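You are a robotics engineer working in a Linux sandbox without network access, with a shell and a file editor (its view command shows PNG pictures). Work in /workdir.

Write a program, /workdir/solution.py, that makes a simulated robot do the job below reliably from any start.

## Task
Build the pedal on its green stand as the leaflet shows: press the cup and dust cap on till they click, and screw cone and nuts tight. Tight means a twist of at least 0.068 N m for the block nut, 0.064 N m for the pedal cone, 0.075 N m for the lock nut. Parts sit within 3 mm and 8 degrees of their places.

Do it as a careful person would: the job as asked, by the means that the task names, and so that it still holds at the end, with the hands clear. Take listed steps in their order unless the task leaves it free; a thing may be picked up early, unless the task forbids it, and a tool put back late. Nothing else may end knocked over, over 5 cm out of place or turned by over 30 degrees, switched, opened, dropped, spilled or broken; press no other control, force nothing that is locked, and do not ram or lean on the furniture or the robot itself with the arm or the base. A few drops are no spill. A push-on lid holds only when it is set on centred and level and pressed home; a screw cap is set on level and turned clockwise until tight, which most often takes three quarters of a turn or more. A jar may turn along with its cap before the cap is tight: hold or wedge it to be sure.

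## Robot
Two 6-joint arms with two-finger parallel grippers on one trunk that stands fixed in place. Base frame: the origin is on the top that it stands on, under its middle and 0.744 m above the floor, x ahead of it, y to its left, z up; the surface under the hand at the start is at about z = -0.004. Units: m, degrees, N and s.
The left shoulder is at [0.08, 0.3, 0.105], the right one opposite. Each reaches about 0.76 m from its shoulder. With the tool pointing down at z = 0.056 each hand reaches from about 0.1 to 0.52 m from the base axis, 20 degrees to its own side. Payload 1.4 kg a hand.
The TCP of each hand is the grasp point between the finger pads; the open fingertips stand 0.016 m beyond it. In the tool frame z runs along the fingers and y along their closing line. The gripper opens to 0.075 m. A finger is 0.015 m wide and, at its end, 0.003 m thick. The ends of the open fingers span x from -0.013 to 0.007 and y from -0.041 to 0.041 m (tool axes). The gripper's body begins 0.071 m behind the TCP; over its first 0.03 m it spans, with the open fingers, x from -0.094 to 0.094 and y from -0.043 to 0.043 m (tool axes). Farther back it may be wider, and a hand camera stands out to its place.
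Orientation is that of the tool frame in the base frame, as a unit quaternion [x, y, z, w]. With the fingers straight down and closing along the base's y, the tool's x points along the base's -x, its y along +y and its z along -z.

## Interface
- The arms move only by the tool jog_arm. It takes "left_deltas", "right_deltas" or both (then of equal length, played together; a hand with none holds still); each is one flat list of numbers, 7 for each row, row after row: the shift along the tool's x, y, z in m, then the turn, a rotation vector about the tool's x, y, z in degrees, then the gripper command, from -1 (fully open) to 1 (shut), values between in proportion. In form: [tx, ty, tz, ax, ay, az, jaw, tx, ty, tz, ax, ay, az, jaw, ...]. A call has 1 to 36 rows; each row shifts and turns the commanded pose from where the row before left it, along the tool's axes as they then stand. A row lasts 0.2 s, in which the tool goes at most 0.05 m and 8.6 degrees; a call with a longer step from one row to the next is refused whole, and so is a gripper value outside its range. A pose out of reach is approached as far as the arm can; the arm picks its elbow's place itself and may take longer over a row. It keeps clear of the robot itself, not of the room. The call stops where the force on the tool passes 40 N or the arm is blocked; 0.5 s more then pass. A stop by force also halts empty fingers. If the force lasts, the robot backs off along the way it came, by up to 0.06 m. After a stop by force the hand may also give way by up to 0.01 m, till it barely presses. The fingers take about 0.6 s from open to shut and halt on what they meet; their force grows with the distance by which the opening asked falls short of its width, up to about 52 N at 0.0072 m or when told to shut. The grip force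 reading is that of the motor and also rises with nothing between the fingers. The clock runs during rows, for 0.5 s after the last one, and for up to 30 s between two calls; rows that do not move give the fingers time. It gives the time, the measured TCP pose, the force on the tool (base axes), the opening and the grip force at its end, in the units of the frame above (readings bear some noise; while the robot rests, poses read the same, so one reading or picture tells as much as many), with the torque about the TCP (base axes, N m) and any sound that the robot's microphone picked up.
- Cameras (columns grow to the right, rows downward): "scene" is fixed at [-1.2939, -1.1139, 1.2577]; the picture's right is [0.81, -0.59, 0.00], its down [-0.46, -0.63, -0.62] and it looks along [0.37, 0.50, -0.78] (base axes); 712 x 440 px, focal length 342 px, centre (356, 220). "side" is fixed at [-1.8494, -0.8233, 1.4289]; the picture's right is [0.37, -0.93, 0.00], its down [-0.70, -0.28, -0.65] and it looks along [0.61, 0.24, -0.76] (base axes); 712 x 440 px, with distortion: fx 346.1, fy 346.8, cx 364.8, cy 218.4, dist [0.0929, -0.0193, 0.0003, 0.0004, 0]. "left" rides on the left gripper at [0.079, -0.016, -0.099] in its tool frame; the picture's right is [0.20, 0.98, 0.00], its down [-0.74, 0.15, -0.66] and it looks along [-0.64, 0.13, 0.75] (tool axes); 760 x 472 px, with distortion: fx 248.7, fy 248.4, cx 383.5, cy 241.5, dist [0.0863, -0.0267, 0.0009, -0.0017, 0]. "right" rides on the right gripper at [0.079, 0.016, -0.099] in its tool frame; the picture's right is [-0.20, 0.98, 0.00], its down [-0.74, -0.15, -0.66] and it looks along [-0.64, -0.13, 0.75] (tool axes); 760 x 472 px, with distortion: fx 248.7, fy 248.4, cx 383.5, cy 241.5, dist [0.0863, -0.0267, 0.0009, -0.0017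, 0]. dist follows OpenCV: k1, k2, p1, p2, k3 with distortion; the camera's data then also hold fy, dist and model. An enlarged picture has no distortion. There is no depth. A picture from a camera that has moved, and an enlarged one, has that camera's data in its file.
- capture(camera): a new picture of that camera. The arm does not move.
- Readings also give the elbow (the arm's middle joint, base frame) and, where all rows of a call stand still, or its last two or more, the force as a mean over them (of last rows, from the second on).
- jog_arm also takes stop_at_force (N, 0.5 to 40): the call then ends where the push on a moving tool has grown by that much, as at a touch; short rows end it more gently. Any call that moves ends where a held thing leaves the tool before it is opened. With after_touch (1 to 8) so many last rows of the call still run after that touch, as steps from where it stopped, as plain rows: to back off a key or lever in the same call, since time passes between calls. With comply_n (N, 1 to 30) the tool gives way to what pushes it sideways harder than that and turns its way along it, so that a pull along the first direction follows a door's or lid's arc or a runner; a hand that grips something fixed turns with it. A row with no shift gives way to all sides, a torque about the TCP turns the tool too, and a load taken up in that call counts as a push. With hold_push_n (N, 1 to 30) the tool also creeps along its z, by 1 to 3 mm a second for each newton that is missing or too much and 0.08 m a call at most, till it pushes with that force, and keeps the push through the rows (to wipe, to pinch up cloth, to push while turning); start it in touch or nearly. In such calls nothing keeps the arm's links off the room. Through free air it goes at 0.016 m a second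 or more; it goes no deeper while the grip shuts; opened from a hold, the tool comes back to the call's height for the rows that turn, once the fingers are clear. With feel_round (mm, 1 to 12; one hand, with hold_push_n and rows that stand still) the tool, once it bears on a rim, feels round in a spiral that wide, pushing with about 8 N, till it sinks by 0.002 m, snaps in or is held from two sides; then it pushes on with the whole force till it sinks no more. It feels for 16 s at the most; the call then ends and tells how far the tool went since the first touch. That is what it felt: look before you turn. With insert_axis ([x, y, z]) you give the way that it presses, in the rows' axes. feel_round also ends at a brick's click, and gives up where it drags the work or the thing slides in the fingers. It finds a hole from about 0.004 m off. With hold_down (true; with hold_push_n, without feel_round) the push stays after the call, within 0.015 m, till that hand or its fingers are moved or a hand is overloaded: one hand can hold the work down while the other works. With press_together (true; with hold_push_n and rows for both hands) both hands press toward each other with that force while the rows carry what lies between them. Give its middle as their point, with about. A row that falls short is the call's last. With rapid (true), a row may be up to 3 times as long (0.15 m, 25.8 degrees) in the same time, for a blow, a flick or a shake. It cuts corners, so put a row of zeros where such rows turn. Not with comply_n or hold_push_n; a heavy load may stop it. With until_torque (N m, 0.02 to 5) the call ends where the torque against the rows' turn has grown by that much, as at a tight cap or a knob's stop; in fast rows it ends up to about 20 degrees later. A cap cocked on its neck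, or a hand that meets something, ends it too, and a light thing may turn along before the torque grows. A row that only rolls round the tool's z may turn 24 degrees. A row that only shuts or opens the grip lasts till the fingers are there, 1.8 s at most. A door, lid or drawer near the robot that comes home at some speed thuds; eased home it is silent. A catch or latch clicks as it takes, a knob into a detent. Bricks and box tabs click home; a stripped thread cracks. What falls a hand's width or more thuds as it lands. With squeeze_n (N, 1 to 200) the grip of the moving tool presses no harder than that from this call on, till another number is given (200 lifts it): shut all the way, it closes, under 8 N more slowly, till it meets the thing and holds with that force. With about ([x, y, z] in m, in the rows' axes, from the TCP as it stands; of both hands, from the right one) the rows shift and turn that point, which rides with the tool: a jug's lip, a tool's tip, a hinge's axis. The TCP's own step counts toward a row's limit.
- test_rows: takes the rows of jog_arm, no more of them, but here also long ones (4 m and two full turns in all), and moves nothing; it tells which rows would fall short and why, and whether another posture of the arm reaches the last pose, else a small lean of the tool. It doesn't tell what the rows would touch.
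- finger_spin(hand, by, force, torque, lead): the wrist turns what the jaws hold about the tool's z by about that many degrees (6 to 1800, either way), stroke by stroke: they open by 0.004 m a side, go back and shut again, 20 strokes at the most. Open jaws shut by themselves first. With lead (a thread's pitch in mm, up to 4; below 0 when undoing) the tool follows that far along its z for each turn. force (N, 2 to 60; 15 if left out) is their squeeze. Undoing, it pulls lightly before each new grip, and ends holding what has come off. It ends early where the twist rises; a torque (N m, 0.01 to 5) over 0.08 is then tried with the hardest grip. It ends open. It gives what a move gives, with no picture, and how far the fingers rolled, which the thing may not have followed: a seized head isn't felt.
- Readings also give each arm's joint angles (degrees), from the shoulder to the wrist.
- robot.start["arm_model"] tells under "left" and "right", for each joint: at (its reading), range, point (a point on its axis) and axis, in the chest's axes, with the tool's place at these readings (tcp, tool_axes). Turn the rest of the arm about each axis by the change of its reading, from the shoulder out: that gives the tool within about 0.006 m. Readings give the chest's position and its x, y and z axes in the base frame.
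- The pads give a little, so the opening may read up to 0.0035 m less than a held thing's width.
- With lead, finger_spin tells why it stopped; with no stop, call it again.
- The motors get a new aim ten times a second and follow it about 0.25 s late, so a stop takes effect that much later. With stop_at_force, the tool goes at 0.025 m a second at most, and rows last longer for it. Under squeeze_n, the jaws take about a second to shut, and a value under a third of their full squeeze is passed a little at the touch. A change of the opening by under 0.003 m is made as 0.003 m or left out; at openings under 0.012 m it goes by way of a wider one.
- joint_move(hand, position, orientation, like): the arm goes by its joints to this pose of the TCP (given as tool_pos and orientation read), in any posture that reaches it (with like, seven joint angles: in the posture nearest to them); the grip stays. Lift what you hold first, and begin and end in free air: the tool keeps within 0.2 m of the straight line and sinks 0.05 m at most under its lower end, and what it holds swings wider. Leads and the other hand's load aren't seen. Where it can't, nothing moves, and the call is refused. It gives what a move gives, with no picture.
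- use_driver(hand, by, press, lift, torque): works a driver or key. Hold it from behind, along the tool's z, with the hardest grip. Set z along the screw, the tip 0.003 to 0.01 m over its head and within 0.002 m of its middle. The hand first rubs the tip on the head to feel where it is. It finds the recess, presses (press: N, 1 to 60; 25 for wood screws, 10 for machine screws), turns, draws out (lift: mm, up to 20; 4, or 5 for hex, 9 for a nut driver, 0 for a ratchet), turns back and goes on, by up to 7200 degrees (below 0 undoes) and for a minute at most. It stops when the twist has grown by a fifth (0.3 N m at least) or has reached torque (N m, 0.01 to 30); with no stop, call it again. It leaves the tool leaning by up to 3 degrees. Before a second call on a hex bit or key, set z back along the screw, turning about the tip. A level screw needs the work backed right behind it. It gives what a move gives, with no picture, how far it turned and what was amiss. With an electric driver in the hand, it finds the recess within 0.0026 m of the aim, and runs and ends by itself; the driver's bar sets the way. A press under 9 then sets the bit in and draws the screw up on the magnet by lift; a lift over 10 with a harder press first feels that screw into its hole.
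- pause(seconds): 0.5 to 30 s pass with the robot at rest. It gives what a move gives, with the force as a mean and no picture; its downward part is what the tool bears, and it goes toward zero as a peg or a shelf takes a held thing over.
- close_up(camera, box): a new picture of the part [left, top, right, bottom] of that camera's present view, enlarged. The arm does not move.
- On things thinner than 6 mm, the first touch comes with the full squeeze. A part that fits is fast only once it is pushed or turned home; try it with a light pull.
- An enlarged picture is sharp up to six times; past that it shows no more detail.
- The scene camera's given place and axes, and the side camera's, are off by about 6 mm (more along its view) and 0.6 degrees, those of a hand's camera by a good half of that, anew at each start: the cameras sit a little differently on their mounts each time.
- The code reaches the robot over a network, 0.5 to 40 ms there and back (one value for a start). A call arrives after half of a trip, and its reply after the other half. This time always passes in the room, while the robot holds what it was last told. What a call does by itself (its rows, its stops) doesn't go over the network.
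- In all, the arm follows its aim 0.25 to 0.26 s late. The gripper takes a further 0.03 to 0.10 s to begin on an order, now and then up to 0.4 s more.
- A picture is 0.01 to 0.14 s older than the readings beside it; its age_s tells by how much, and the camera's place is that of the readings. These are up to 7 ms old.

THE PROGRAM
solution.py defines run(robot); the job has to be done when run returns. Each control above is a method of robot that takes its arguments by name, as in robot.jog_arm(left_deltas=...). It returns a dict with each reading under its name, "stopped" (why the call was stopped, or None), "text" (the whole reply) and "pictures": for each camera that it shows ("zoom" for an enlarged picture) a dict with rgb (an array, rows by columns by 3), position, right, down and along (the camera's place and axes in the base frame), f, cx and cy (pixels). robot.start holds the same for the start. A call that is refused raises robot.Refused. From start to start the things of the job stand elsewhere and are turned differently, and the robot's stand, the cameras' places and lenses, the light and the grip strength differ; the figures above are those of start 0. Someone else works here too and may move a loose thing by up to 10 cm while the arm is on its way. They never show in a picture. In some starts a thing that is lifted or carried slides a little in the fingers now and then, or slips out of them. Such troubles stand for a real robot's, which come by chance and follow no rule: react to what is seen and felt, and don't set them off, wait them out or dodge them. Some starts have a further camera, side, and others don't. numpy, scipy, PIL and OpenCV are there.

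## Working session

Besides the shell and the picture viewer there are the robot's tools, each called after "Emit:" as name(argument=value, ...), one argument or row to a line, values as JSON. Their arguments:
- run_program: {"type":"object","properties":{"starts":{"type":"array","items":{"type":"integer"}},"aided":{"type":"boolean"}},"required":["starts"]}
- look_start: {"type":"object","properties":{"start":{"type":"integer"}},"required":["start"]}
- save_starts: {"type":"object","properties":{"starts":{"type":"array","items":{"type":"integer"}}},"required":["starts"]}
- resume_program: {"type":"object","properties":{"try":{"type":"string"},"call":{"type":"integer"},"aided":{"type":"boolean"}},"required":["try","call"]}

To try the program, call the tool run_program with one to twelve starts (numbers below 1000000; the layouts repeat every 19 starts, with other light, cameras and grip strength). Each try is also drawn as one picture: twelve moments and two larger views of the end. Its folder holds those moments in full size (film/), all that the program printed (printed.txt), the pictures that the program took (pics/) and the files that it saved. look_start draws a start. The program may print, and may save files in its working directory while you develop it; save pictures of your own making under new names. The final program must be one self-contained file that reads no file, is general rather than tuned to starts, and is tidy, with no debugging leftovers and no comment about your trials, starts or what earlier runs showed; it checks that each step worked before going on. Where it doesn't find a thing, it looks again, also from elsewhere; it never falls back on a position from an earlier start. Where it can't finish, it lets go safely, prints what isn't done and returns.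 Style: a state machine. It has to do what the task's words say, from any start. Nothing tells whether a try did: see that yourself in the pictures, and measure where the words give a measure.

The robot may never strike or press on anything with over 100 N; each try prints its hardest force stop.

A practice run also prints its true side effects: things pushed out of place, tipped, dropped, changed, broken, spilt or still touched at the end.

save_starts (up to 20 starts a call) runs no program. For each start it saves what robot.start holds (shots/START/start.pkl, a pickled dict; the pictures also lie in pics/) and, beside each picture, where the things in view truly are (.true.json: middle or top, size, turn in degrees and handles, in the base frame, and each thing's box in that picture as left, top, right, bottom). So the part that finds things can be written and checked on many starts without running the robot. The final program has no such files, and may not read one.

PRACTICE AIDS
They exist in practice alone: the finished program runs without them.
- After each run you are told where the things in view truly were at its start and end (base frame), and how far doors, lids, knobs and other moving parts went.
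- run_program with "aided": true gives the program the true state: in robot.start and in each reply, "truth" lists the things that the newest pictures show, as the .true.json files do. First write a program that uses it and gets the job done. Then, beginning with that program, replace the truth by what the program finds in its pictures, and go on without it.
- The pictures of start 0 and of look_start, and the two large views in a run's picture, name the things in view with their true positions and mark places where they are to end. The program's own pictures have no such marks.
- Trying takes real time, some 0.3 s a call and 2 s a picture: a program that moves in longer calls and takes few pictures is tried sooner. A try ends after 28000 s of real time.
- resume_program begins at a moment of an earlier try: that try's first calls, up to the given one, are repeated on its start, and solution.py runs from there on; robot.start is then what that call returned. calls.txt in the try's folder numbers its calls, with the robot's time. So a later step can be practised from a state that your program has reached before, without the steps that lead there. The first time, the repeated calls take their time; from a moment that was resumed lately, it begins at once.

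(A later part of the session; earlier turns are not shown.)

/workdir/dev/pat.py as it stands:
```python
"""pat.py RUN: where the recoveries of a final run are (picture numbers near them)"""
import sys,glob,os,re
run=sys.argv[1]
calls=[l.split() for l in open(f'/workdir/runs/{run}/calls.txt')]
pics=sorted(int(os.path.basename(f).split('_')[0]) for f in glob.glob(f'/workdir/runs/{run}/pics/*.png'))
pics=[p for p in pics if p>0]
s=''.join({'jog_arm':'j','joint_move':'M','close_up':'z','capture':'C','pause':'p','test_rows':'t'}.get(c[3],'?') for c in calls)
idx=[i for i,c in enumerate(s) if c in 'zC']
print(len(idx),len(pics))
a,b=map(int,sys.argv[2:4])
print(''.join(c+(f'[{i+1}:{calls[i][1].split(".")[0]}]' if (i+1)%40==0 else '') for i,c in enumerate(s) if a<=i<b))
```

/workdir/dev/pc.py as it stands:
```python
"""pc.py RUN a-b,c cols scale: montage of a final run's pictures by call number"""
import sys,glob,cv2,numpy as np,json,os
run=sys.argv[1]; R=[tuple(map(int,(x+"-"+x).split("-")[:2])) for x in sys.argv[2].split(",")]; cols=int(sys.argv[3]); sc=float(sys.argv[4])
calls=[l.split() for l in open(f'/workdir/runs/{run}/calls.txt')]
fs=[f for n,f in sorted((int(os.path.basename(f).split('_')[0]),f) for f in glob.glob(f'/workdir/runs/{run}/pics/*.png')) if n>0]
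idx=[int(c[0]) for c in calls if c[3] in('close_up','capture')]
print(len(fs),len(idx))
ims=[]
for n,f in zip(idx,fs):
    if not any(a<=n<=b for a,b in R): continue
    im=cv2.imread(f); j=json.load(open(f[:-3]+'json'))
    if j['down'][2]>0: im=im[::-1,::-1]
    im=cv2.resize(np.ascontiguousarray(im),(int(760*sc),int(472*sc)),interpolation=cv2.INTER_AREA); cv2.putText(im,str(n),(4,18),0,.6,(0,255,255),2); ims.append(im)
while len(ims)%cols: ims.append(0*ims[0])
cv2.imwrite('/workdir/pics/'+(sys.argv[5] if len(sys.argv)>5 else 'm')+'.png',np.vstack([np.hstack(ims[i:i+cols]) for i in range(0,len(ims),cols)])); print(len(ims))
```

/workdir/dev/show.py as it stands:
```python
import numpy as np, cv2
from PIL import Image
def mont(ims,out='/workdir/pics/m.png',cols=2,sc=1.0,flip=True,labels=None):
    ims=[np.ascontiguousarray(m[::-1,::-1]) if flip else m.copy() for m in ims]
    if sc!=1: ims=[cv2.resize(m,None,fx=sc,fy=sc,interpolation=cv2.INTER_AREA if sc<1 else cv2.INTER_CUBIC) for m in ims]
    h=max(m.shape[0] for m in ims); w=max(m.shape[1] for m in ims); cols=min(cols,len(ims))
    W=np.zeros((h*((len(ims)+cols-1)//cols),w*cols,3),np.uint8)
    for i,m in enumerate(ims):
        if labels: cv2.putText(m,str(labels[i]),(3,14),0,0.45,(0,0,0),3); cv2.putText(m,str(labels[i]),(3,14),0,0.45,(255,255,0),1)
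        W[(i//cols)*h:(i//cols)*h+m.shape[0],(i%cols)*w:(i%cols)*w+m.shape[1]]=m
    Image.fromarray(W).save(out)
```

View /workdir/pics/m.png

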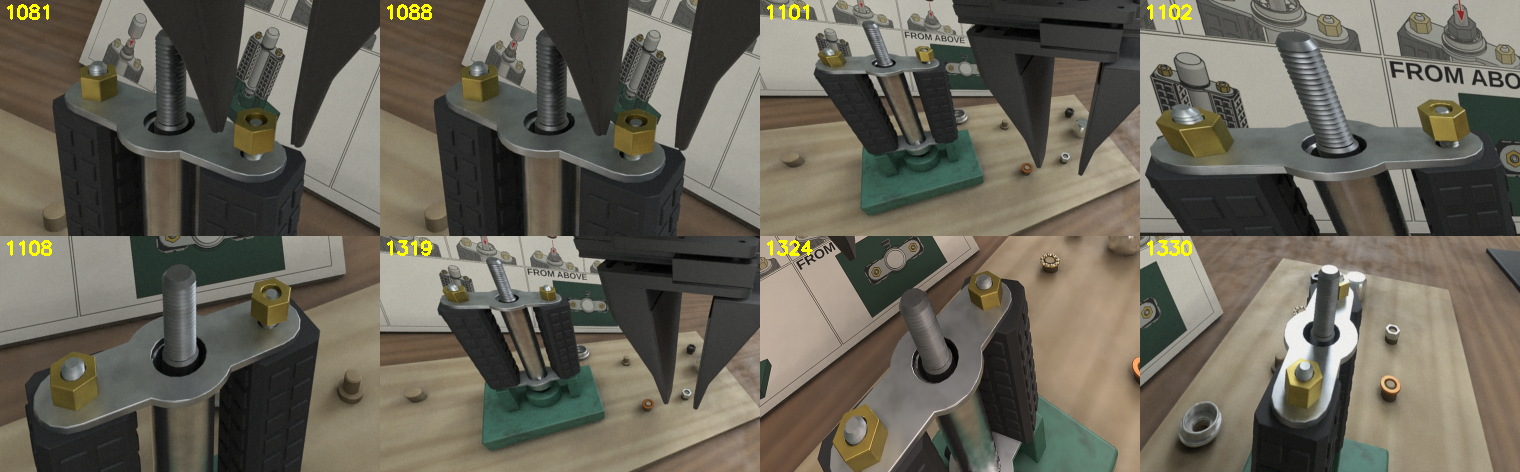

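```bash
cd /workdir; cat src/i_gauge.py; grep -n "def follow_stand" -A32 src/h_cell.py; cat runs/046_start265/printed.txt; ls runs/046_start265; python3 dev/pat.py 046_start265 1030 1340
```

```text
from h_cell import *


# ---------------------------------------------------------------- measuring

def slip(part, size):
    """The doubt about a held part that may have slid and turned between the pads."""
    carry, turn = lever(part.frame[:3, 3] - PAD), np.array([6, 9, 6] if part.kind.swivels else [1.2, 2, 1.2])
    return carry @ spread(size * np.array([1, 0.3, 1]) * MM, np.minimum(size * turn, 12) * DEG) @ carry.T


def turned_over(kind):
    return pose(2 * kind.shape.middle[2] * EZ, rotation(EX * np.pi))


def coppery(view, frame):
    """Whether the washer's colour shows at frame; by its outline alone, the bare cone can pass for it."""
    rings = [radius * level(turn * DEG) + z * EZ for radius, z in ((6.2, 1.45), (8.1, 0.75)) for turn in ALL_ROUND]
    points = apply(frame, np.array(rings) * MM)
    pixels = view.project(points[~hidden(points, view.eye, [(STAND, HERE), (WASHER.shape, frame)], 0)])
    return len(pixels) > 0 and np.percentile(view.sample(view.tone, pixels[None])[0, :, 1], 65) > 0.5


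class Gauge:
    """A Kalman filter over the slack of both arms and the pose of one part, fed with close pictures."""
    SLACK = spread(1.5 * MM, 0.35 * DEG)
    PLAY = 0.09 * DEG
    JITTER = spread(0.06 * MM, 0.02 * DEG)
    RANGING = 0.012  # the share by which a thing's size in one picture may mislead about its distance
    OWN_RANGING = 0.2  # for a small part in the camera's own hand, where every picture misleads alike
    PIVOTS = (0, -10, 10, -20, 20, -32, 32, -45, 45)
    TIPS = np.array([(0, 0, 165), (-26, 0, 148), (26, 0, 148), (-26, 0, 122), (26, 0, 122)]) * MM

    def __init__(self, cell):
        self.cell = cell
        self.covariance = block_diag(self.SLACK, self.SLACK, self.SLACK)
        self.marks = {arm: -np.inf for arm in cell.arms}
        self.part = self.doubt = None
        self.firm = False  # whether the holder's own camera last saw the part sit where it should

    def _slot(self, arm):
        return slice(0, 6) if arm is self.cell.arms[0] else slice(6, 12)

    def _carried(self, arm, frame):
        """How the state moves a frame that rides with an arm's hand."""
        rows = np.zeros((6, 18))
        if arm:
            rows[:, self._slot(arm)] = lever(frame[:3, 3] - arm.hand[:3, 3])
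        return rows

    def _catch_up(self, part):
        """Allows for the arms' moves since the last picture, and for a new part or a new doubt about it."""
        if part and (part is not self.part or part.doubt is not self.doubt):
            self.covariance = block_diag(self.covariance[:12, :12], part.doubt)
        self.part = part
        for arm in self.cell.arms:
            slot, kept = self._slot(arm), np.exp((self.marks[arm] - arm.travelled) / (250 * MM))
            play = arm.real.jacobian(arm.angles)[1] * self.PLAY * (kept < 1)
            self.covariance[slot] *= kept
            self.covariance[:, slot] *= kept
            self.covariance[slot, slot] += (1 - kept ** 2) * self.SLACK + play @ play.T + self.JITTER
            self.marks[arm] = arm.travelled

    def _fit(self, arm, view, bodies, guesses, rows):
        """Fits bodies at one of the guessed frames, which the state moves as rows tell."""
        view.frame = arm.hand @ arm.mount
        points = view.outline(placed(bodies, guesses[0]))[0]
        anchor = apply(inverse(guesses[0]), points.mean(axis=0)) if len(points) else bodies[0][0].middle
        doubt = rows @ self.covariance @ rows.T + self.JITTER / 10
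        carry, sight = lever(guesses[0][:3, :3] @ anchor)[:3], apply(guesses[0], anchor) - view.eye
        reach = 3 * np.sqrt(np.linalg.eigvalsh(carry @ doubt @ carry.T)[-1]) / norm(sight)
        doubt[:3, :3] += np.outer(sight, sight) * self.RANGING ** 2
        fit = best_fit(view, bodies, guesses, min(6 + reach * view.focal[0], 150), lambda _: doubt, 3, anchor)
        self.told = "%.2f/%d %s" % (fit.score, fit.count, "" if fit.info is None else (carry @ difference(fit.frame, fit.expected) / MM).round(1))  # DEV
        return fit if fit.count >= 25 else Fit(fit.frame)

    def _absorb(self, fit, rows):
        gain = self.covariance @ rows.T @ inverse(fit.doubt)
        change = gain @ difference(fit.frame, fit.expected)
        self.covariance = self.covariance - gain @ (fit.doubt - inverse(inverse(fit.doubt) + fit.info)) @ gain.T
        for arm in self.cell.arms:
            arm.slack = arm.slack + change[self._slot(arm)]
        self.part.frame = nudged(self.part.frame, change[12:])
        self.part.doubt = self.doubt = self.covariance[12:, 12:].copy()

    def _blockers(self, without):
        hands = [body for arm in self.cell.arms for body in arm.hand_bodies(arm.hand, arm.width)[:3]]
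        parts = [part for part in self.cell.parts if part.frame is not None and part not in without]
        return hands + [(part.shape, part.place) for part in parts]

    def _see_pedal(self, arm, view):
        built = [part for part in self.cell.parts if part.step and part.kind in (PLATE, CUP) and part is not self.part]
        bodies, rows = [(STAND, HERE), *((part.shape, part.frame) for part in built)], -self._carried(arm, HERE)
        view.blockers = self._blockers(built)
        fit = self._fit(arm, view, bodies, [HERE], rows)
        trace("   pedal", view.n, arm.side, self.told)  # DEV
        if fit.score > 0.35:
            self._absorb(fit, rows)
        elif fit.count > 100:
            self.loosen(arm, 0.7)

    def _see_part(self, arm, view, variations):
        part = self.part
        view.blockers = [(STAND, HERE), *self._blockers([part])]
        rows = self._carried(part.holder, part.place) - self._carried(arm, part.place)
        rows[:, 12:] = np.kron(np.eye(2), part.holder.hand[:3, :3] if part.holder else np.eye(3))
        fit = self._fit(arm, view, [(part.shape, HERE)], [part.place @ each for each in variations], rows)
        if fit.score and arm is part.holder and part.shape.radius < 12 * MM:
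            sight = np.r_[apply(fit.frame, part.shape.middle) - view.eye, 0, 0, 0]
            fit.doubt = fit.doubt + np.outer(sight, sight) * self.OWN_RANGING ** 2
        trace("   part ", view.n, arm.side, self.told)  # DEV
        wanted = 0.75 * max(part.kind.clarity, part.clarity.get(arm, 0))
        if part.holder and fit.score < wanted:
            fit = self._find_again(arm, view, rows, fit)
        if arm is part.holder:
            self.firm = fit.score >= 0.85 * wanted
        least = (0.82 if part.step and part.kind is CAP else 0.62) * part.kind.clarity  # the bare cup is as wide
        if fit.score < least or part.step and part.kind is WASHER and not coppery(view, fit.frame):
            return False
        part.frame = part.frame @ inverse(part.place) @ fit.expected
        part.clarity[arm] = fit.score
        self._absorb(fit, rows)
        return True

    def _find_again(self, arm, view, rows, poor):
        """A clearly better fit, for a held part that has slid or a hand that is off; else the poor one."""
        part, hand, kept = self.part, self.part.holder.hand, self.covariance
        firm = self.firm and arm is not part.holder
        blind = part.holder if arm is not part.holder and part.kind in (BARREL, BLOCK) else None  # these hide the stand
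        self.covariance = kept + block_diag(*(4 * self.SLACK * (each is blind) for each in self.cell.arms),
                                            slip(part, 1 if firm else 3))
        pivoted = [turned(part.place, hand[:3, 1] * turn * DEG, apply(hand, PAD))
                   for turn in ([0] if firm else self.PIVOTS)]
        fit = self._fit(arm, view, [(part.shape, HERE)], pivoted, rows)
        trace("   slid?", view.n, arm.side, self.told)  # DEV
        if fit.merit > poor.merit + 0.08 and (arm is part.holder or fit.merit > max(poor.merit + 0.15, 0.55)):
            return fit
        self.covariance = kept
        return poor

    def loosen(self, arm, size):
        """Adds to the doubt about where an arm is."""
        self._catch_up(self.part)
        self.covariance[self._slot(arm), self._slot(arm)] += size ** 2 * self.SLACK

    def inspect(self, arm, part, variations=(HERE,)):
        """Improves a part's pose with one arm's camera, and tells whether the part shows there."""
        self._catch_up(part)
        corners, slot = apply(part.place, part.shape.corners), self._slot(arm).start
        doubt = part.doubt[0, 0] + self.covariance[slot, slot] * (arm is not part.holder)
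        distance = norm(corners.mean(axis=0) - arm.camera().eye)
        view = arm.look(corners, border=arm.lens["f"] * (4 * MM + 3 * np.sqrt(doubt)) / distance)
        return self._see_part(arm, view, variations)

    def upended(self, arm):
        """Whether the part in an arm's hand looks clearly more like one that is the other way up."""
        def doubt(frame):
            carry = lever(-frame[:3, :3] @ part.shape.middle)
            return carry @ spread(2.5 * MM, 4 * DEG) @ carry.T

        part = arm.part
        view = arm.look(apply(part.place, part.shape.corners), border=18)
        view.blockers = [(STAND, HERE), *self._blockers([part])]
        reach = 6 * MM * view.focal[0] / norm(part.place[:3, 3] - view.eye)
        fits = [best_fit(view, [(part.shape, HERE)], [part.place @ way_up], reach, doubt)
                for way_up in (HERE, turned_over(part.kind))]
        trace("   way up", view.n, [round(fit.merit, 2) for fit in fits], [fit.count for fit in fits])  # DEV
        return fits[1].count >= 25 and fits[1].merit > max(fits[0].merit + 0.08, 0.45)

    def measure(self, part, arms, variations=(HERE,)):
        """Improves the pose of a part on or over the pedal, and tells with which arms' cameras it shows."""
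        self._catch_up(part)
        corners = apply(part.place, part.shape.corners[(part.shape.corners[:, 2] < 30 * MM) | bool(part.step)])
        arms = [arm for arm in arms if arm.faces(corners)]
        views = {arm: arm.look(np.vstack([corners, self.TIPS]), border=15) for arm in arms}
        seen = []
        for arm in sorted(arms, key=lambda arm: arm is not part.holder):
            if arm is not part.holder:
                self._see_pedal(arm, views[arm])
            if self._see_part(arm, views[arm], variations):
                seen.append(arm)
        if part.holder in views:
            self._see_pedal(part.holder, views[part.holder])
        trace("  at", part.place[:3, 3] / MM, "lean", part.place[:2, 2] / DEG, "yaw", round(heading(part.place[:3, 0]) / DEG, 1), "in hand", part.frame[:3, 3] / MM, part.frame[:3, 2].round(3))  # DEV
        return seen

    def teach(self, arm):
        """Lets an arm's linkage take over what is known of its slack."""
        hand, carry, slot = arm.hand, lever(arm.camera().eye - arm.hand[:3, 3]), self._slot(arm)
        arm.learn(arm.angles, hand @ arm.mount, np.linalg.inv(carry @ self.covariance[slot, slot] @ carry.T))
        arm.slack = difference(hand, arm.real.forward(arm.angles))
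211:    def follow_stand(self):
212-        """Looks whether the stand has moved on the board, and takes the frame of all poses along with it."""
213-        def cost(offsets, postures):
214-            known = np.min([np.linalg.norm(postures - angles, axis=1) for angles, _, _ in arm.sightings], axis=0)
215-            away = np.linalg.norm(postures - arm.angles, axis=1)
216-            return 8 * np.abs(np.linalg.norm(offsets, axis=1) - 0.25) + known + 0.35 * away
217-
218-        arm = min(self.arms, key=lambda arm: (arm.part is not None, norm(arm.hand[:2, 3])))
219-        self.park(arm.twin)
220-        for attempt in range(3):
221-            postures = self.viewpoints(arm, self.STAND_POINTS, cost, self.furniture + arm.twin.bodies())
222-            if not self.go_to_any(arm, itertools.islice(postures, attempt, None)):
223-                return
224-            near = self.sight_stand(arm, 5 * DEG)[1]
225-            fit = near if near.score > 0.4 else find_stand(arm.look())
226-            moved = pose(apply(fit.frame, 0.1 * EZ) * (1, 1, 0), rotation(EZ * wrap(heading(fit.frame[:3, 0]), np.pi)))
227-            trace("  stand moved", fit.score, difference(moved, HERE) / np.repeat([MM, DEG], 3))  # DEV
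228-            if fit.score > 0.4 and norm(difference(moved, HERE) / np.repeat([2.5 * MM, 0.7 * DEG], 3)) > 1:
229-                self.move_frame(inverse(moved))
230-            elif fit is near:
231-                return
232-
233-    def move_frame(self, change):
234-        self.board, self.backdrop = change @ self.board, placed(self.backdrop, change)
235-        for part in self.parts:
236-            if part.frame is not None and not (part.step or part.holder):
237-                part.frame = change @ part.frame
238-        for arm in self.arms:
239-            arm.drawn = arm.drawn.bent(np.zeros((7, 6)), change)
240-            arm.sightings = [(angles, change @ camera, covariance) for angles, camera, covariance in arm.sightings]
241-            arm.recalibrate()
242-        self._hands.clear()
243-
The barrel is in place.
The tread block is in place.
The tread block is in place.
The end plate is in place.
The block nut is in place.
FIX: the left arm cannot swing round the block nut
The block nut is in place.
The cup is in place.
The ball cage is in place.
The cone is in place.
The washer is in place.
The lock nut is in place.
PICK: the dust cap is not where it was
The dust cap is in place.
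The pedal is built.
calls.txt
film
film.png
pics
printed.txt
solution.py
594 594
zjjzjzzpzj[1040:1410]jjjjjjjjjjjzjjjjjjzjjjjjjjzjjjjjzjjjjjjj[1080:1485]zjjjjjjzjjjjpjjpjtjjzztjjtjztjjjjztjjjzj[1120:1548]jzjzzjjjjjjjjjjjzjjjjjjjzjjjjjjjzjjjjjzj[1160:1619]jjjjzjjjjjjzjjjjjjjzjzjjjjjjjjjzjzjjjjjj[1200:1687]jjjzjzjjjjjjjjjzjzjjjjjjjjjzjzjjjjjjjzjz[1240:1748]jjjjjjjjjzjzjjjjjjjjjzjzjjjjjjjjjzjzjjjj[1280:1804]jjjjjzjzjjjjjjppjjzjzjjppjppjppjjjtjtjzt[1320:1864]jtjztjjtjzjjjztjjjzj
```

```bash
cd /workdir; python3 dev/pc.py 046_start265 1010-1090 4 0.6; cat dev/common.py; tail -5 runs/046_start265/calls.txt; cat runs/046_start265/pics/$(ls runs/046_start265/pics | grep json | sed -n 300p)
```

```text
594 594
20
import sys,pickle,time; sys.path.insert(0,'/workdir/src')
import glob,os; exec("from %s import *"%os.path.basename(sorted(glob.glob("/workdir/src/[a-z]_*.py"))[-1])[:-3])
from show import mont
np.set_printoptions(precision=2,suppress=True,linewidth=170)
def camframe(p):
    R=Rotation.from_matrix(np.c_[p['right'],p['down'],p['along']]).as_matrix(); return pose(p['position'],R)
def draw(view,bodies,im=None,col=(255,0,0),sc=1):
    im=(view.rgb.copy() if sc==1 else cv2.resize(view.rgb,None,fx=sc,fy=sc,interpolation=cv2.INTER_CUBIC)) if im is None else im
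    p,t=view.outline(bodies)
    if len(p):
        for u,v in (view.project(p)+0.5)*sc-0.5: cv2.circle(im,(int(round(u*16)),int(round(v*16))),14,col,-1,cv2.LINE_AA,4)
    return im
def truthpose(t):
    return pose([*t['centre'][:2],t['foot_top_z'][0]],rotation(EZ*t['yaw']*DEG))
def views(run):
    out=[]
    with open(f'/workdir/runs/{run}/views.pkl','rb') as f:
        while True:
            try: e=pickle.load(f); e['run']=run; out.append(e)
            except EOFError: return out
_PICS={}
def rgb(e):
    f='/workdir/runs/%s/v%04d.png'%(e['run'],e['n'])
    if not os.path.exists(f):
        if e['run'] not in _PICS: _PICS[e['run']]=sorted((x for x in glob.glob('/workdir/runs/%s/pics/*g'%e['run']) if not os.path.basename(x).startswith('000_')),key=lambda x:int(os.path.basename(x).split('.')[0].split('_')[0]))
        f=_PICS[e['run']][e['n']]
    return np.ascontiguousarray(cv2.imread(f)[:,:,::-1])
def view(e):
    bl=[(s,e['hand']@pose(EY*k*e['width']/2)) for k,s in FINGERS.items()]+[(PALM,e['hand'])]
    return View({**e['pic'],'rgb':rgb(e)},e['frame'],bl)
def crop(im,c,r,size=240):
    M=np.array([[size/2/r,0,size/2-c[0]*size/2/r],[0,size/2/r,size/2-c[1]*size/2/r]]); return cv2.warpAffine(im,M,(size,size),flags=cv2.INTER_CUBIC)
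2420 3425.2 s jog_arm
2421 3426.2 s pause
2422 3427.6 s jog_arm
2423 3428.0 s test_rows
2424 3433.8 s jog_arm
{"position": [0.1687, -0.1156, 0.0712], "right": [0.327, 0.9279, 0.1788], "down": [0.1533, -0.2387, 0.9589], "along": [0.9325, -0.2862, -0.2202], "f": 1495.3, "cx": 403.3, "cy": 451.3, "age_s": 0.026}
```

View /workdir/pics/m.png

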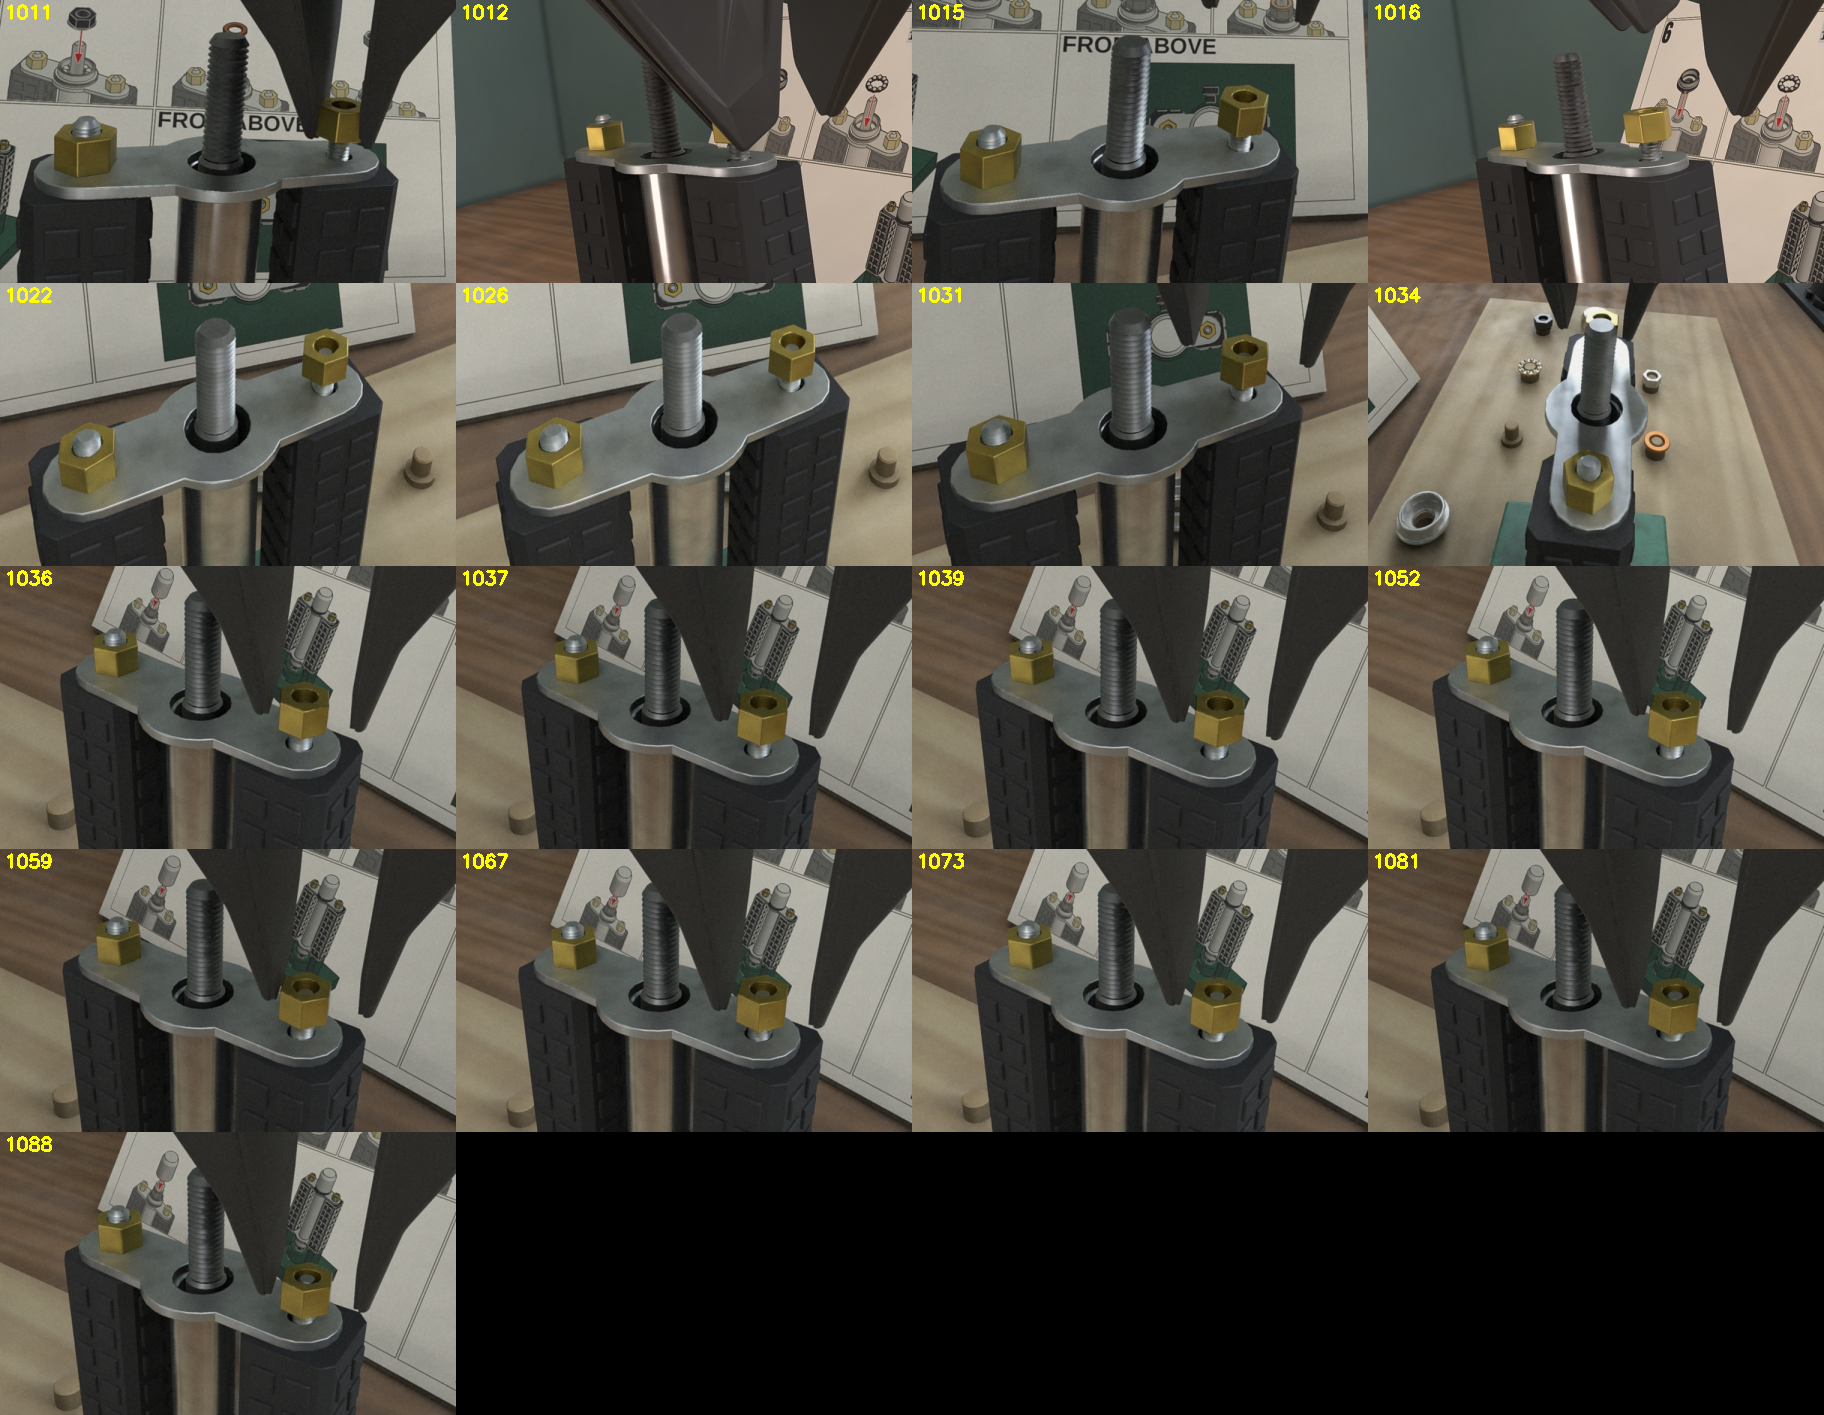

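```bash
cd /workdir; cat src/d_view.py; grep -l STRAIGHTEN runs/*/log.txt | wc -l; for f in runs/044*/log.txt; do echo $f; grep -A8 "STRAIGHTEN" $f | grep -E "part |  at |STRAIGHTEN" | cut -c1-150; done | head -90
```

```text
from c_kit import *


# ---------------------------------------------------------------- pictures

class Camera:
    """A lens at a pose, with the bodies that stand in its way."""

    def __init__(self, picture, frame, blockers=()):
        self.frame = frame
        self.blockers = list(blockers)
        self.focal = np.array([picture["f"], picture.get("fy", picture["f"])], float)
        self.centre = np.array([picture["cx"], picture["cy"]], float) - 0.5
        self.dist = np.array(picture.get("dist", np.zeros(5)), float)
        self.size = np.array(picture["rgb"].shape[1::-1])

    @property
    def eye(self):
        return self.frame[:3, 3]

    def moved(self, frame):
        result = copy.copy(self)
        result.frame, result.blockers = frame @ self.frame, placed(self.blockers, frame)
        return result

    def project(self, points):
        local = apply(inverse(self.frame), np.atleast_2d(points))
        x, y = (local[:, :2] / np.maximum(local[:, 2:], 1e-3)).T
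        k1, k2, p1, p2, _ = self.dist
        r2 = np.minimum(x * x + y * y, 3.2)
        radial = 1 + k1 * r2 + k2 * r2 * r2
        bent = np.c_[x * radial + 2 * p1 * x * y + p2 * (r2 + 2 * x * x),
                     y * radial + 2 * p2 * x * y + p1 * (r2 + 2 * y * y)]
        return np.where((r2 < 3.2)[:, None], bent, np.c_[x, y]) * self.focal + self.centre

    def rays(self, pixels):
        seen = ((np.atleast_2d(pixels) - self.centre) / self.focal).reshape(-1, 1, 2)
        flat = cv2.undistortPoints(seen, np.eye(3), self.dist).reshape(-1, 2)
        return unit(np.c_[flat, np.ones(len(flat))]) @ self.frame[:3, :3].T

    def inside(self, pixels, border=3):
        return ((pixels > border) & (pixels < self.size - 1 - border)).all(axis=1)

    def sees(self, points, border=3):
        return self.inside(self.project(points), border) & ~hidden(points, self.eye, self.blockers, 0.4 * MM)


class View(Camera):
    """One picture and the camera that took it."""
    BINS = 12

    def __init__(self, picture, frame, blockers=()):
        super().__init__(picture, frame, blockers)
        self.rgb = picture["rgb"]
        r, g, b = cv2.split(np.log(cv2.GaussianBlur(self.rgb.astype(np.float32), (0, 0), 0.9) + 25))
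        self.tone = cv2.merge([(r + g + b) / 3, 1.2 * (r - b), 1.2 * (g - (r + b) / 2)])
        self.slope_u = cv2.Sobel(self.tone, cv2.CV_32F, 1, 0, scale=1 / 8)
        self.slope_v = cv2.Sobel(self.tone, cv2.CV_32F, 0, 1, scale=1 / 8)
        strength = np.sqrt((self.slope_u[::4, ::4] ** 2 + self.slope_v[::4, ::4] ** 2).sum(axis=2))
        self.faint = max(0.012, 2.5 * float(np.percentile(strength, 40)))
        self._maps = {}

    def sample(self, image, pixels):
        return cv2.remap(image, pixels.astype(np.float32), None, cv2.INTER_LINEAR, borderMode=cv2.BORDER_REPLICATE)

    def trace(self, points, tangents):
        """Where edge points show, and the edges' normals there."""
        pixels = self.project(points)
        along = unit(self.project(points + 0.1 * MM * tangents) - pixels)
        return pixels, np.c_[-along[:, 1], along[:, 0]]

    def outline(self, bodies):
        points, tangents = visible_edges(bodies, self.eye, self.blockers)
        keep = self.inside(self.project(points))
        return points[keep], tangents[keep]

    def nearest_edges(self, pixels, normals, reach, stride):
        """For each point, how far along its normal the likeliest edge lies, and how clear it is (0 to 1)."""
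        steps = np.arange(-np.ceil(reach) - 1, np.ceil(reach) + 2)
        grid = pixels[:, None] + steps[None, :, None] * normals[:, None]
        aside = stride * normals[:, None, ::-1] * (1, -1)  # three samples along an edge even out a thread's teeth
        su, sv = (sum(self.sample(slope, grid + k * aside) for k in (-1, 0, 1)) / 3
                  for slope in (self.slope_u, self.slope_v))
        nu, nv = normals[:, 0, None, None], normals[:, 1, None, None]
        across = ((su * nu + sv * nv) ** 2).sum(axis=2)
        along = ((sv * nu - su * nv) ** 2).sum(axis=2)
        clear = (across / (across + 6 * along + self.faint ** 2))[:, 1:-1]
        height = np.sqrt(across)
        before, here, after = height[:, :-2], height[:, 1:-1], height[:, 2:]
        peak = (here >= before) & (here > after)
        offset = steps[1:-1] + np.where(peak, 0.5 * (before - after) / np.minimum(before - 2 * here + after, -1e-9), 0)
        best = np.argmax(peak * clear * here ** 0.3 * np.exp(-0.7 * (offset / reach) ** 2), axis=1)
        rows = np.arange(len(pixels))
        return offset[rows, best], (peak * clear)[rows, best]

    def edge_maps(self, cell):
        """For each edge direction, how clearly such an edge shows near each cell of the picture."""
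        if cell not in self._maps:
            uu, vv, uv = ((a * b).sum(axis=2) for a, b in ((self.slope_u, self.slope_u), (self.slope_v, self.slope_v),
                                                           (self.slope_u, self.slope_v)))
            maps = []
            for angle in np.arange(self.BINS) * np.pi / self.BINS:
                c, s = float(np.cos(angle)), float(np.sin(angle))
                across = c * c * uu + s * s * vv + 2 * c * s * uv
                clear = across / (across + 6 * (uu + vv - across) + 3 * self.faint ** 2)
                clear = cv2.dilate(cv2.blur(clear, (3, 3)), np.ones((cell + 1 | 1,) * 2, np.uint8))
                maps.append(cv2.GaussianBlur(clear, (0, 0), cell / 2)[::cell, ::cell])
            self._maps[cell] = np.array(maps)
        return self._maps[cell]

    def slide(self, bodies, reach, cell, count=1):
        """The best (score, shift in pixels) pairs for the bodies' outline slid over the picture."""
        points, tangents = self.outline(bodies)
        if len(points) < 10:
            return []
        keep = np.linspace(0, len(points) - 1, min(len(points), 220)).astype(int)
        pixels, normals = self.trace(points[keep], tangents[keep])
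        span = int(np.ceil(reach / cell))
        maps = np.pad(self.edge_maps(cell), ((0, 0), (span, span + 1), (span, span + 1)), constant_values=0.1)
        bins = np.round(np.arctan2(normals[:, 1], normals[:, 0]) * self.BINS / np.pi).astype(int) % self.BINS
        weights = np.bincount(bins // 2, minlength=self.BINS)[bins // 2] ** -0.5
        total = np.zeros((2 * span + 1,) * 2, np.float32)
        for (u, v), k, weight in zip(np.round(pixels / cell).astype(int), bins, weights / weights.sum()):
            total += np.float32(weight) * maps[k, v:v + 2 * span + 1, u:u + 2 * span + 1]
        squares = np.linspace(-1, 1, 2 * span + 1, dtype=np.float32) ** 2
        total -= 0.06 * (squares[:, None] + squares)
        rows, columns = np.nonzero(total >= cv2.dilate(total, np.ones((5, 5), np.uint8)))
        order = np.argsort(-total[rows, columns])[:count]
        return [(float(total[rows[i], columns[i]]), cell * np.array([columns[i] - span, rows[i] - span]))
                for i in order]


@dataclass(eq=False)
class Fit:
    """A pose found in pictures: score is the share of its count edge points that show, info what they tell of it."""
    frame: np.ndarray
    score: float = 0.0
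    info: np.ndarray = None
    count: int = 1
    expected: np.ndarray = None
    doubt: np.ndarray = None
    surprise: float = 0.0

    @property
    def merit(self):
        return self.score - self.surprise / min(self.count, 120)


def fit_edges(views, bodies, frame, covariance, expected=None, reaches=(8, 5, 3, 2)):
    """Moves the bodies' frame until their outline lies on the pictures' edges; covariance is that of expected."""
    expected = frame if expected is None else expected
    prior = np.linalg.inv(covariance + 1e-14 * np.eye(6))
    info, hits = None, []
    for reach in reaches:
        back = inverse(frame)
        outlines = [(view, *view.outline(placed(bodies, frame))) for view in views]
        outlines = [(view, p, t) for view, p, t in outlines if len(p) >= 6]
        if not outlines:
            return Fit(frame)
        per_mm = np.mean([view.focal[0] * MM / norm(p.mean(axis=0) - view.eye) for view, p, _ in outlines])
        outlines = [(view, apply(back, p), t @ frame[:3, :3]) for view, p, t in outlines]
        noise = np.hypot(0.5, 0.09 * per_mm)
        reach = max(reach, 3 * noise)
        for _ in range(2):
            rows, offsets, clears = [], [], []
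            for view, own_points, own_tangents in outlines:
                points = apply(frame, own_points)
                pixels, normals = view.trace(points, own_tangents @ frame[:3, :3].T)
                offset, clear = view.nearest_edges(pixels, normals, reach, 0.3 * per_mm)
                pull = np.stack([((view.project(points + 1e-5 * axis) - pixels) * normals).sum(axis=1) * 1e5
                                 for axis in np.eye(3)], axis=1)
                rows.append(np.c_[pull, np.cross(points - frame[:3, 3], pull)])
                offsets.append(offset)
                clears.append(clear)
            rows, offset, clear = np.vstack(rows), np.concatenate(offsets), np.concatenate(clears)
            drift, step = difference(frame, expected), np.zeros(6)
            trust = min(0.5, 35 / len(offset)) / noise ** 2
            for width in (reach, 0.7 * reach, 0.5 * reach):
                weight = trust * clear ** 2 / (1 + ((offset - rows @ step) / width) ** 2) ** 2
                info = rows.T @ (rows * weight[:, None])
                step = np.linalg.solve(info + prior, rows.T @ (weight * offset) - prior @ drift)
            hits = clear * np.exp(-0.5 * ((offset - rows @ step) / (1 + noise)) ** 2)
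            frame = nudged(frame, step)
    drift = difference(frame, expected)
    return Fit(frame, float(np.mean(hits)), info, len(hits), expected, covariance, float(drift @ prior @ drift))


def swung(view, frame, anchor, shift):
    """The frame turned about the camera so that the point anchor shows shift pixels farther on."""
    before, after = unit(anchor - view.eye), view.rays(view.project(anchor) + shift)[0]
    axis = np.cross(before, after)
    return turned(frame, unit(axis) * np.arcsin(min(1.0, norm(axis))), view.eye)
13
runs/044_start248/log.txt
[894 1310s 2493w 266c p242] == STRAIGHTEN block nut
   part  242 left 0.92/150 [ 0.2  0.3 -1.1]
  at [-25.94  -0.05  55.54] lean [-0.26  0.2 ] yaw -0.6 in hand [-25.94  -0.05  55.54] [-0.  0.  1.]
   part  243 left 0.86/203 [ 1.8 -0.  -0.7]
   part  244 left 0.81/201 [ 0.4 -0.3  1.8]
[1147 1721s 3403w 309c p297] == STRAIGHTEN block nut
   part  299 left 0.92/97 [ 0.8  0.4 -0.6]
  at [26.02 -0.02 55.54] lean [0.2  0.26] yaw 0.6 in hand [26.02 -0.02 55.54] [0. 0. 1.]
runs/044_start249/log.txt
[875 1280s 2360w 256c p243] == STRAIGHTEN block nut
   part  243 left 0.84/171 [ 0.1 -0.5 -2.1]
  at [-26.07  -0.18  55.5 ] lean [-0.21  0.  ] yaw -0.1 in hand [-26.07  -0.18  55.5 ] [-0.  0.  1.]
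   part  244 left 0.84/203 [4.2 2.6 5.7]
   part  245 left 0.76/201 [3.2 1.5 2.8]
[1143 1712s 3293w 300c p300] == STRAIGHTEN block nut
   part  300 left 0.86/157 [ 0.1  0.1 -0.9]
  at [26.07  0.02 55.26] lean [0.14 0.12] yaw 0.1 in hand [26.07  0.02 55.26] [0. 0. 1.]
   part  301 left 0.60/357 [-3.4 -0.1 -4.1]
   part  302 left 0.69/372 [1.1 1.1 1.2]
runs/044_start250/log.txt
[706 1073s 2002w 207c p212] == STRAIGHTEN block nut
   part  212 left 0.77/172 [ 1.3 -0.6 -2.2]
  at [-26.01  -0.22  55.67] lean [ 0.08 -0.06] yaw -90.0 in hand [-26.01  -0.22  55.67] [ 0. -0.  1.]
   part  213 left 0.86/203 [0.1 1.9 0.9]
   part  214 left 0.78/201 [1.3 0.5 2.1]
[1070 1630s 3010w 262c p284] == STRAIGHTEN block nut
   part  284 left 0.85/158 [ 0.4  0.3 -1.4]
  at [26.14 -0.06 55.07] lean [ 0.33 -0.12] yaw -179.8 in hand [26.14 -0.06 55.07] [ 0.01 -0.    1.  ]
   part  285 left 0.66/329 [ 0.4 -0.2 -4.9]
   part  286 left 0.71/372 [ 1.1 -2.2  2.7]
runs/044_start251/log.txt
[741 1114s 2113w 209c p211] == STRAIGHTEN block nut
   part  211 left 0.89/161 [-0.   0.4 -0.8]
  at [-25.99  -0.01  55.48] lean [-0.13  0.26] yaw -178.9 in hand [-25.99  -0.01  55.48] [-0.    0.01  1.  ]
   part  212 left 0.87/203 [-0.6  0.   3.8]
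   part  213 left 0.82/201 [3.6 0.3 2. ]
[954 1476s 2794w 246c p260] == STRAIGHTEN block nut
   part  260 left 0.93/108 [ 0.6  0.3 -1.5]
  at [26.03  0.1  55.45] lean [0.2  0.22] yaw 1.6 in hand [26.03  0.1  55.45] [0. 0. 1.]
   part  261 left 0.66/356 [-0.   0.6 -4.1]
   part  262 left 0.70/373 [0.8 0.4 1.3]
runs/044_start252/log.txt
[869 1256s 2446w 239c p246] == STRAIGHTEN block nut
   part  246 left 0.89/102 [-0.3 -0.2 -1.5]
  at [-26.01  -0.11  55.31] lean [ 0.22 -0.23] yaw -91.2 in hand [-26.01  -0.11  55.31] [ 0. -0.  1.]
   part  247 left 0.86/202 [-0.2  0.4  1.8]
[1142 1696s 3378w 284c p301] == STRAIGHTEN block nut
   part  301 left 0.89/172 [-0.4  0.2 -1. ]
  at [25.98  0.08 55.46] lean [0.14 0.2 ] yaw 1.0 in hand [25.98  0.08 55.46] [0. 0. 1.]
runs/044_start253/log.txt
[967 1437s 2567w 281c p258] == STRAIGHTEN block nut
   part  258 left 0.87/111 [-0.7 -0.6 -2.2]
  at [-25.93  -0.12  55.5 ] lean [-0.1   0.08] yaw 0.1 in hand [-25.93  -0.12  55.5 ] [-0.  0.  1.]
   part  259 left 0.87/203 [1.3 1.5 2.2]
   part  260 left 0.79/201 [1.8 0.9 2.3]
[1236 1871s 3443w 326c p315] == STRAIGHTEN block nut
   part  315 left 0.91/108 [ 0.4  0.5 -1.3]
  at [26.01  0.1  55.54] lean [0.11 0.23] yaw 180.0 in hand [26.01  0.1  55.54] [0. 0. 1.]
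   part  316 left 0.67/352 [-1.9  1.5 -2.1]
   part  317 left 0.72/374 [-0.4  0.2  1.4]
runs/044_start254/log.txt
[968 1346s 2519w 246c p259] == STRAIGHTEN block nut
   part  259 left 0.87/124 [-0.3  1.  -1. ]
  at [-25.9    0.16  55.79] lean [0.   0.17] yaw -91.8 in hand [-25.9    0.16  55.79] [0. 0. 1.]
   part  260 left 0.84/203 [-0.5 -0.6  2.6]
   part  261 left 0.76/202 [1.3 0.  2.7]
[1230 1776s 3462w 288c p308] == STRAIGHTEN block nut
   part  308 left 0.86/139 [ 0.3  1.2 -2.3]
  at [26.02  0.03 55.61] lean [-0.23  0.22] yaw 0.5 in hand [26.02  0.03 55.61] [-0.  0.  1.]
   part  309 right 0.63/274 [-0.7 -0.8 -4.2]
   part  310 right 0.58/382 [0.1 1.1 1.1]
runs/044_start255/log.txt
runs/044_start257/log.txt
[809 1174s 2193w 208c p221] == STRAIGHTEN block nut
   part  221 left 0.87/102 [ 0.   0.8 -0.5]
  at [-25.95   0.04  55.58] lean [-0.19  0.32] yaw -91.4 in hand [-25.95   0.04  55.58] [-0.    0.01  1.  ]
   part  222 left 0.80/202 [-0.4 -0.5  1.4]
   part  223 left 0.76/201 [0.7 0.2 1.9]
[1092 1631s 3054w 252c p278] == STRAIGHTEN block nut
   part  279 left 0.86/184 [-0.3  0.6 -1. ]
  at [26.06  0.13 55.57] lean [-0.18  0.18] yaw -0.0 in hand [26.06  0.13 55.57] [-0.  0.  1.]
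   part  280 left 0.65/354 [-0.2  1.1 -1.9]
runs/044_start258/log.txt
[845 1267s 2338w 232c p213] == STRAIGHTEN block nut
   part  213 left 0.84/170 [-0.2  0.1 -0.3]
  at [-26.15   0.02  55.08] lean [ 0.17 -0.04] yaw -2.4 in hand [-26.15   0.02  55.08] [ 0. -0.  1.]
   part  214 left 0.87/203 [1.5 4.5 1.8]
   part  215 left 0.85/201 [0.5 0.3 1.2]
[1162 1765s 3345w 279c p272] == STRAIGHTEN block nut
```

```bash
cd /workdir; cat runs/046_start255/printed.txt; wc -l runs/046_start255/calls.txt; python3 dev/pc.py 046_start265 1102,1108,1324,1330 2 1.0 b
```

```text
The barrel is in place.
PICK: the left arm cannot reach
PICK: the left arm has fallen short
PUT_ON: the tread block has slid in the fingers
PUT_ON: the tread block does not slide down
PUT_ON: the tread block does not slide down
PUT_ON: the tread block does not slide down
PUT_ON: the tread block does not slide down
PUT_ON: the tread block does not slide down
PUT_ON: the tread block does not slide down
PUT_ON: the tread block has slid in the fingers
PUT_ON: the tread block does not slide down
PUT_ON: the tread block does not go on
PUT_ON: the left arm has fallen short
PUT_ON: the left arm has fallen short
Not done: tread block, tread block, end plate, block nut, block nut, cup, ball cage, cone, washer, lock nut, dust cap
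1616 runs/046_start255/calls.txt
594 594
4
```

View /workdir/pics/b.png

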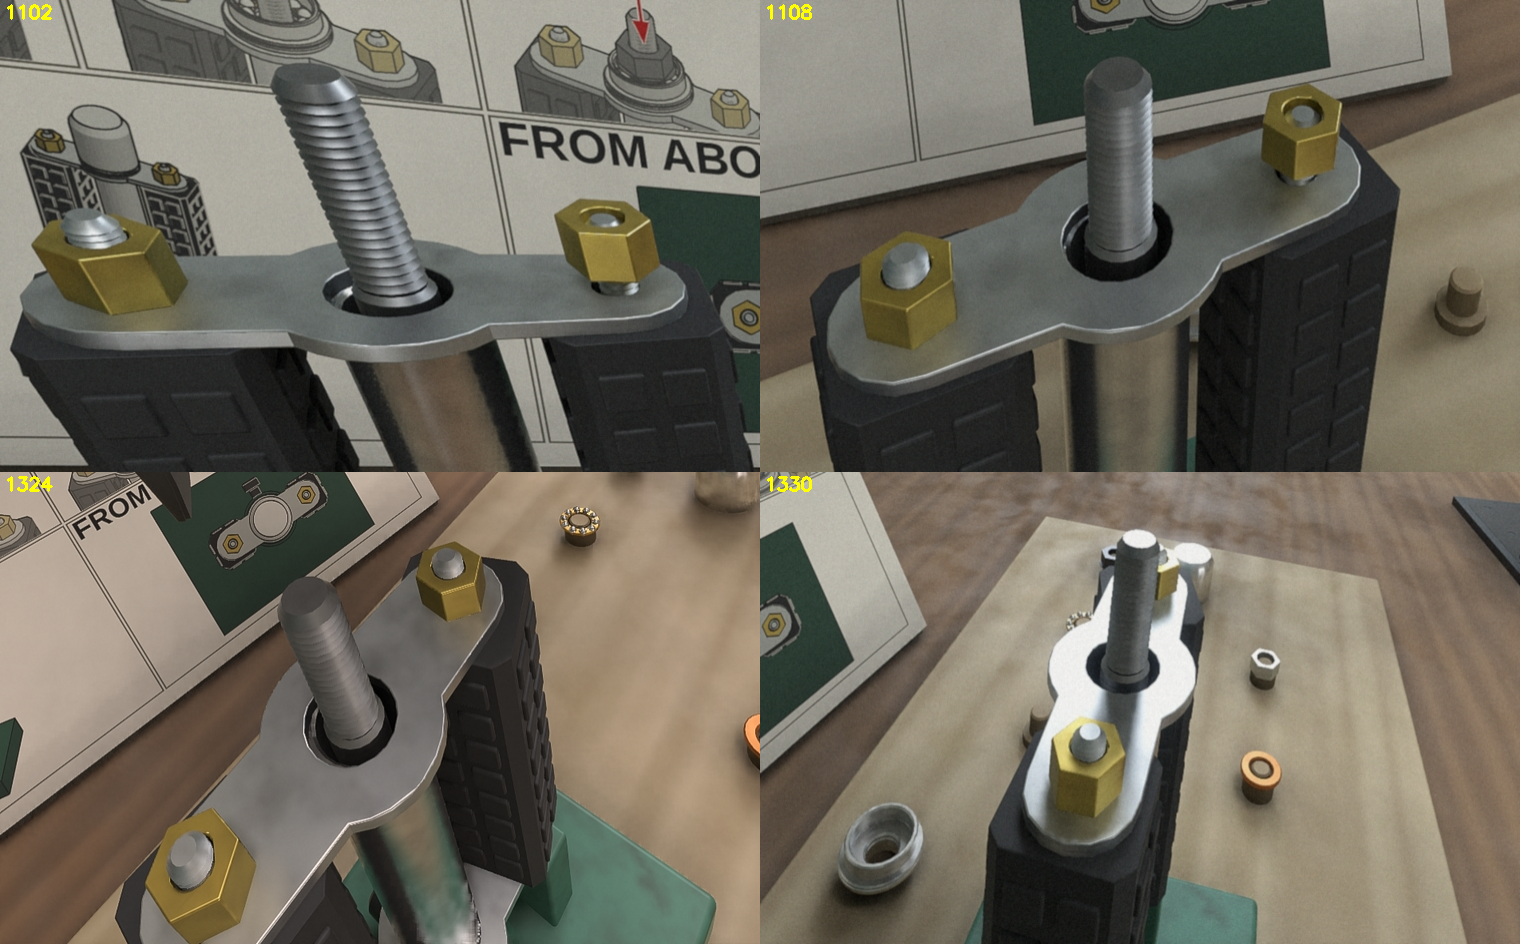

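```bash
cd /workdir; cat > dev/pe.py <<'E'
"""pe.py RUN a b every cols scale name: every n-th picture"""
import sys,subprocess
run=sys.argv[1]; a,b,e=map(int,sys.argv[2:5])
calls=[l.split() for l in open(f'/workdir/runs/{run}/calls.txt')]
idx=[int(c[0]) for c in calls if c[3] in('close_up','capture') and a<=int(c[0])<=b][::e]
subprocess.run(['python3','/workdir/dev/pc.py',run,','.join(map(str,idx)),*sys.argv[5:]])
E
python3 dev/pe.py 046_start265 1330 2424 7 6 0.42 a; python3 dev/pe.py 046_start255 200 900 5 6 0.42 c
```

```text
594 594
36
413 413
42
```

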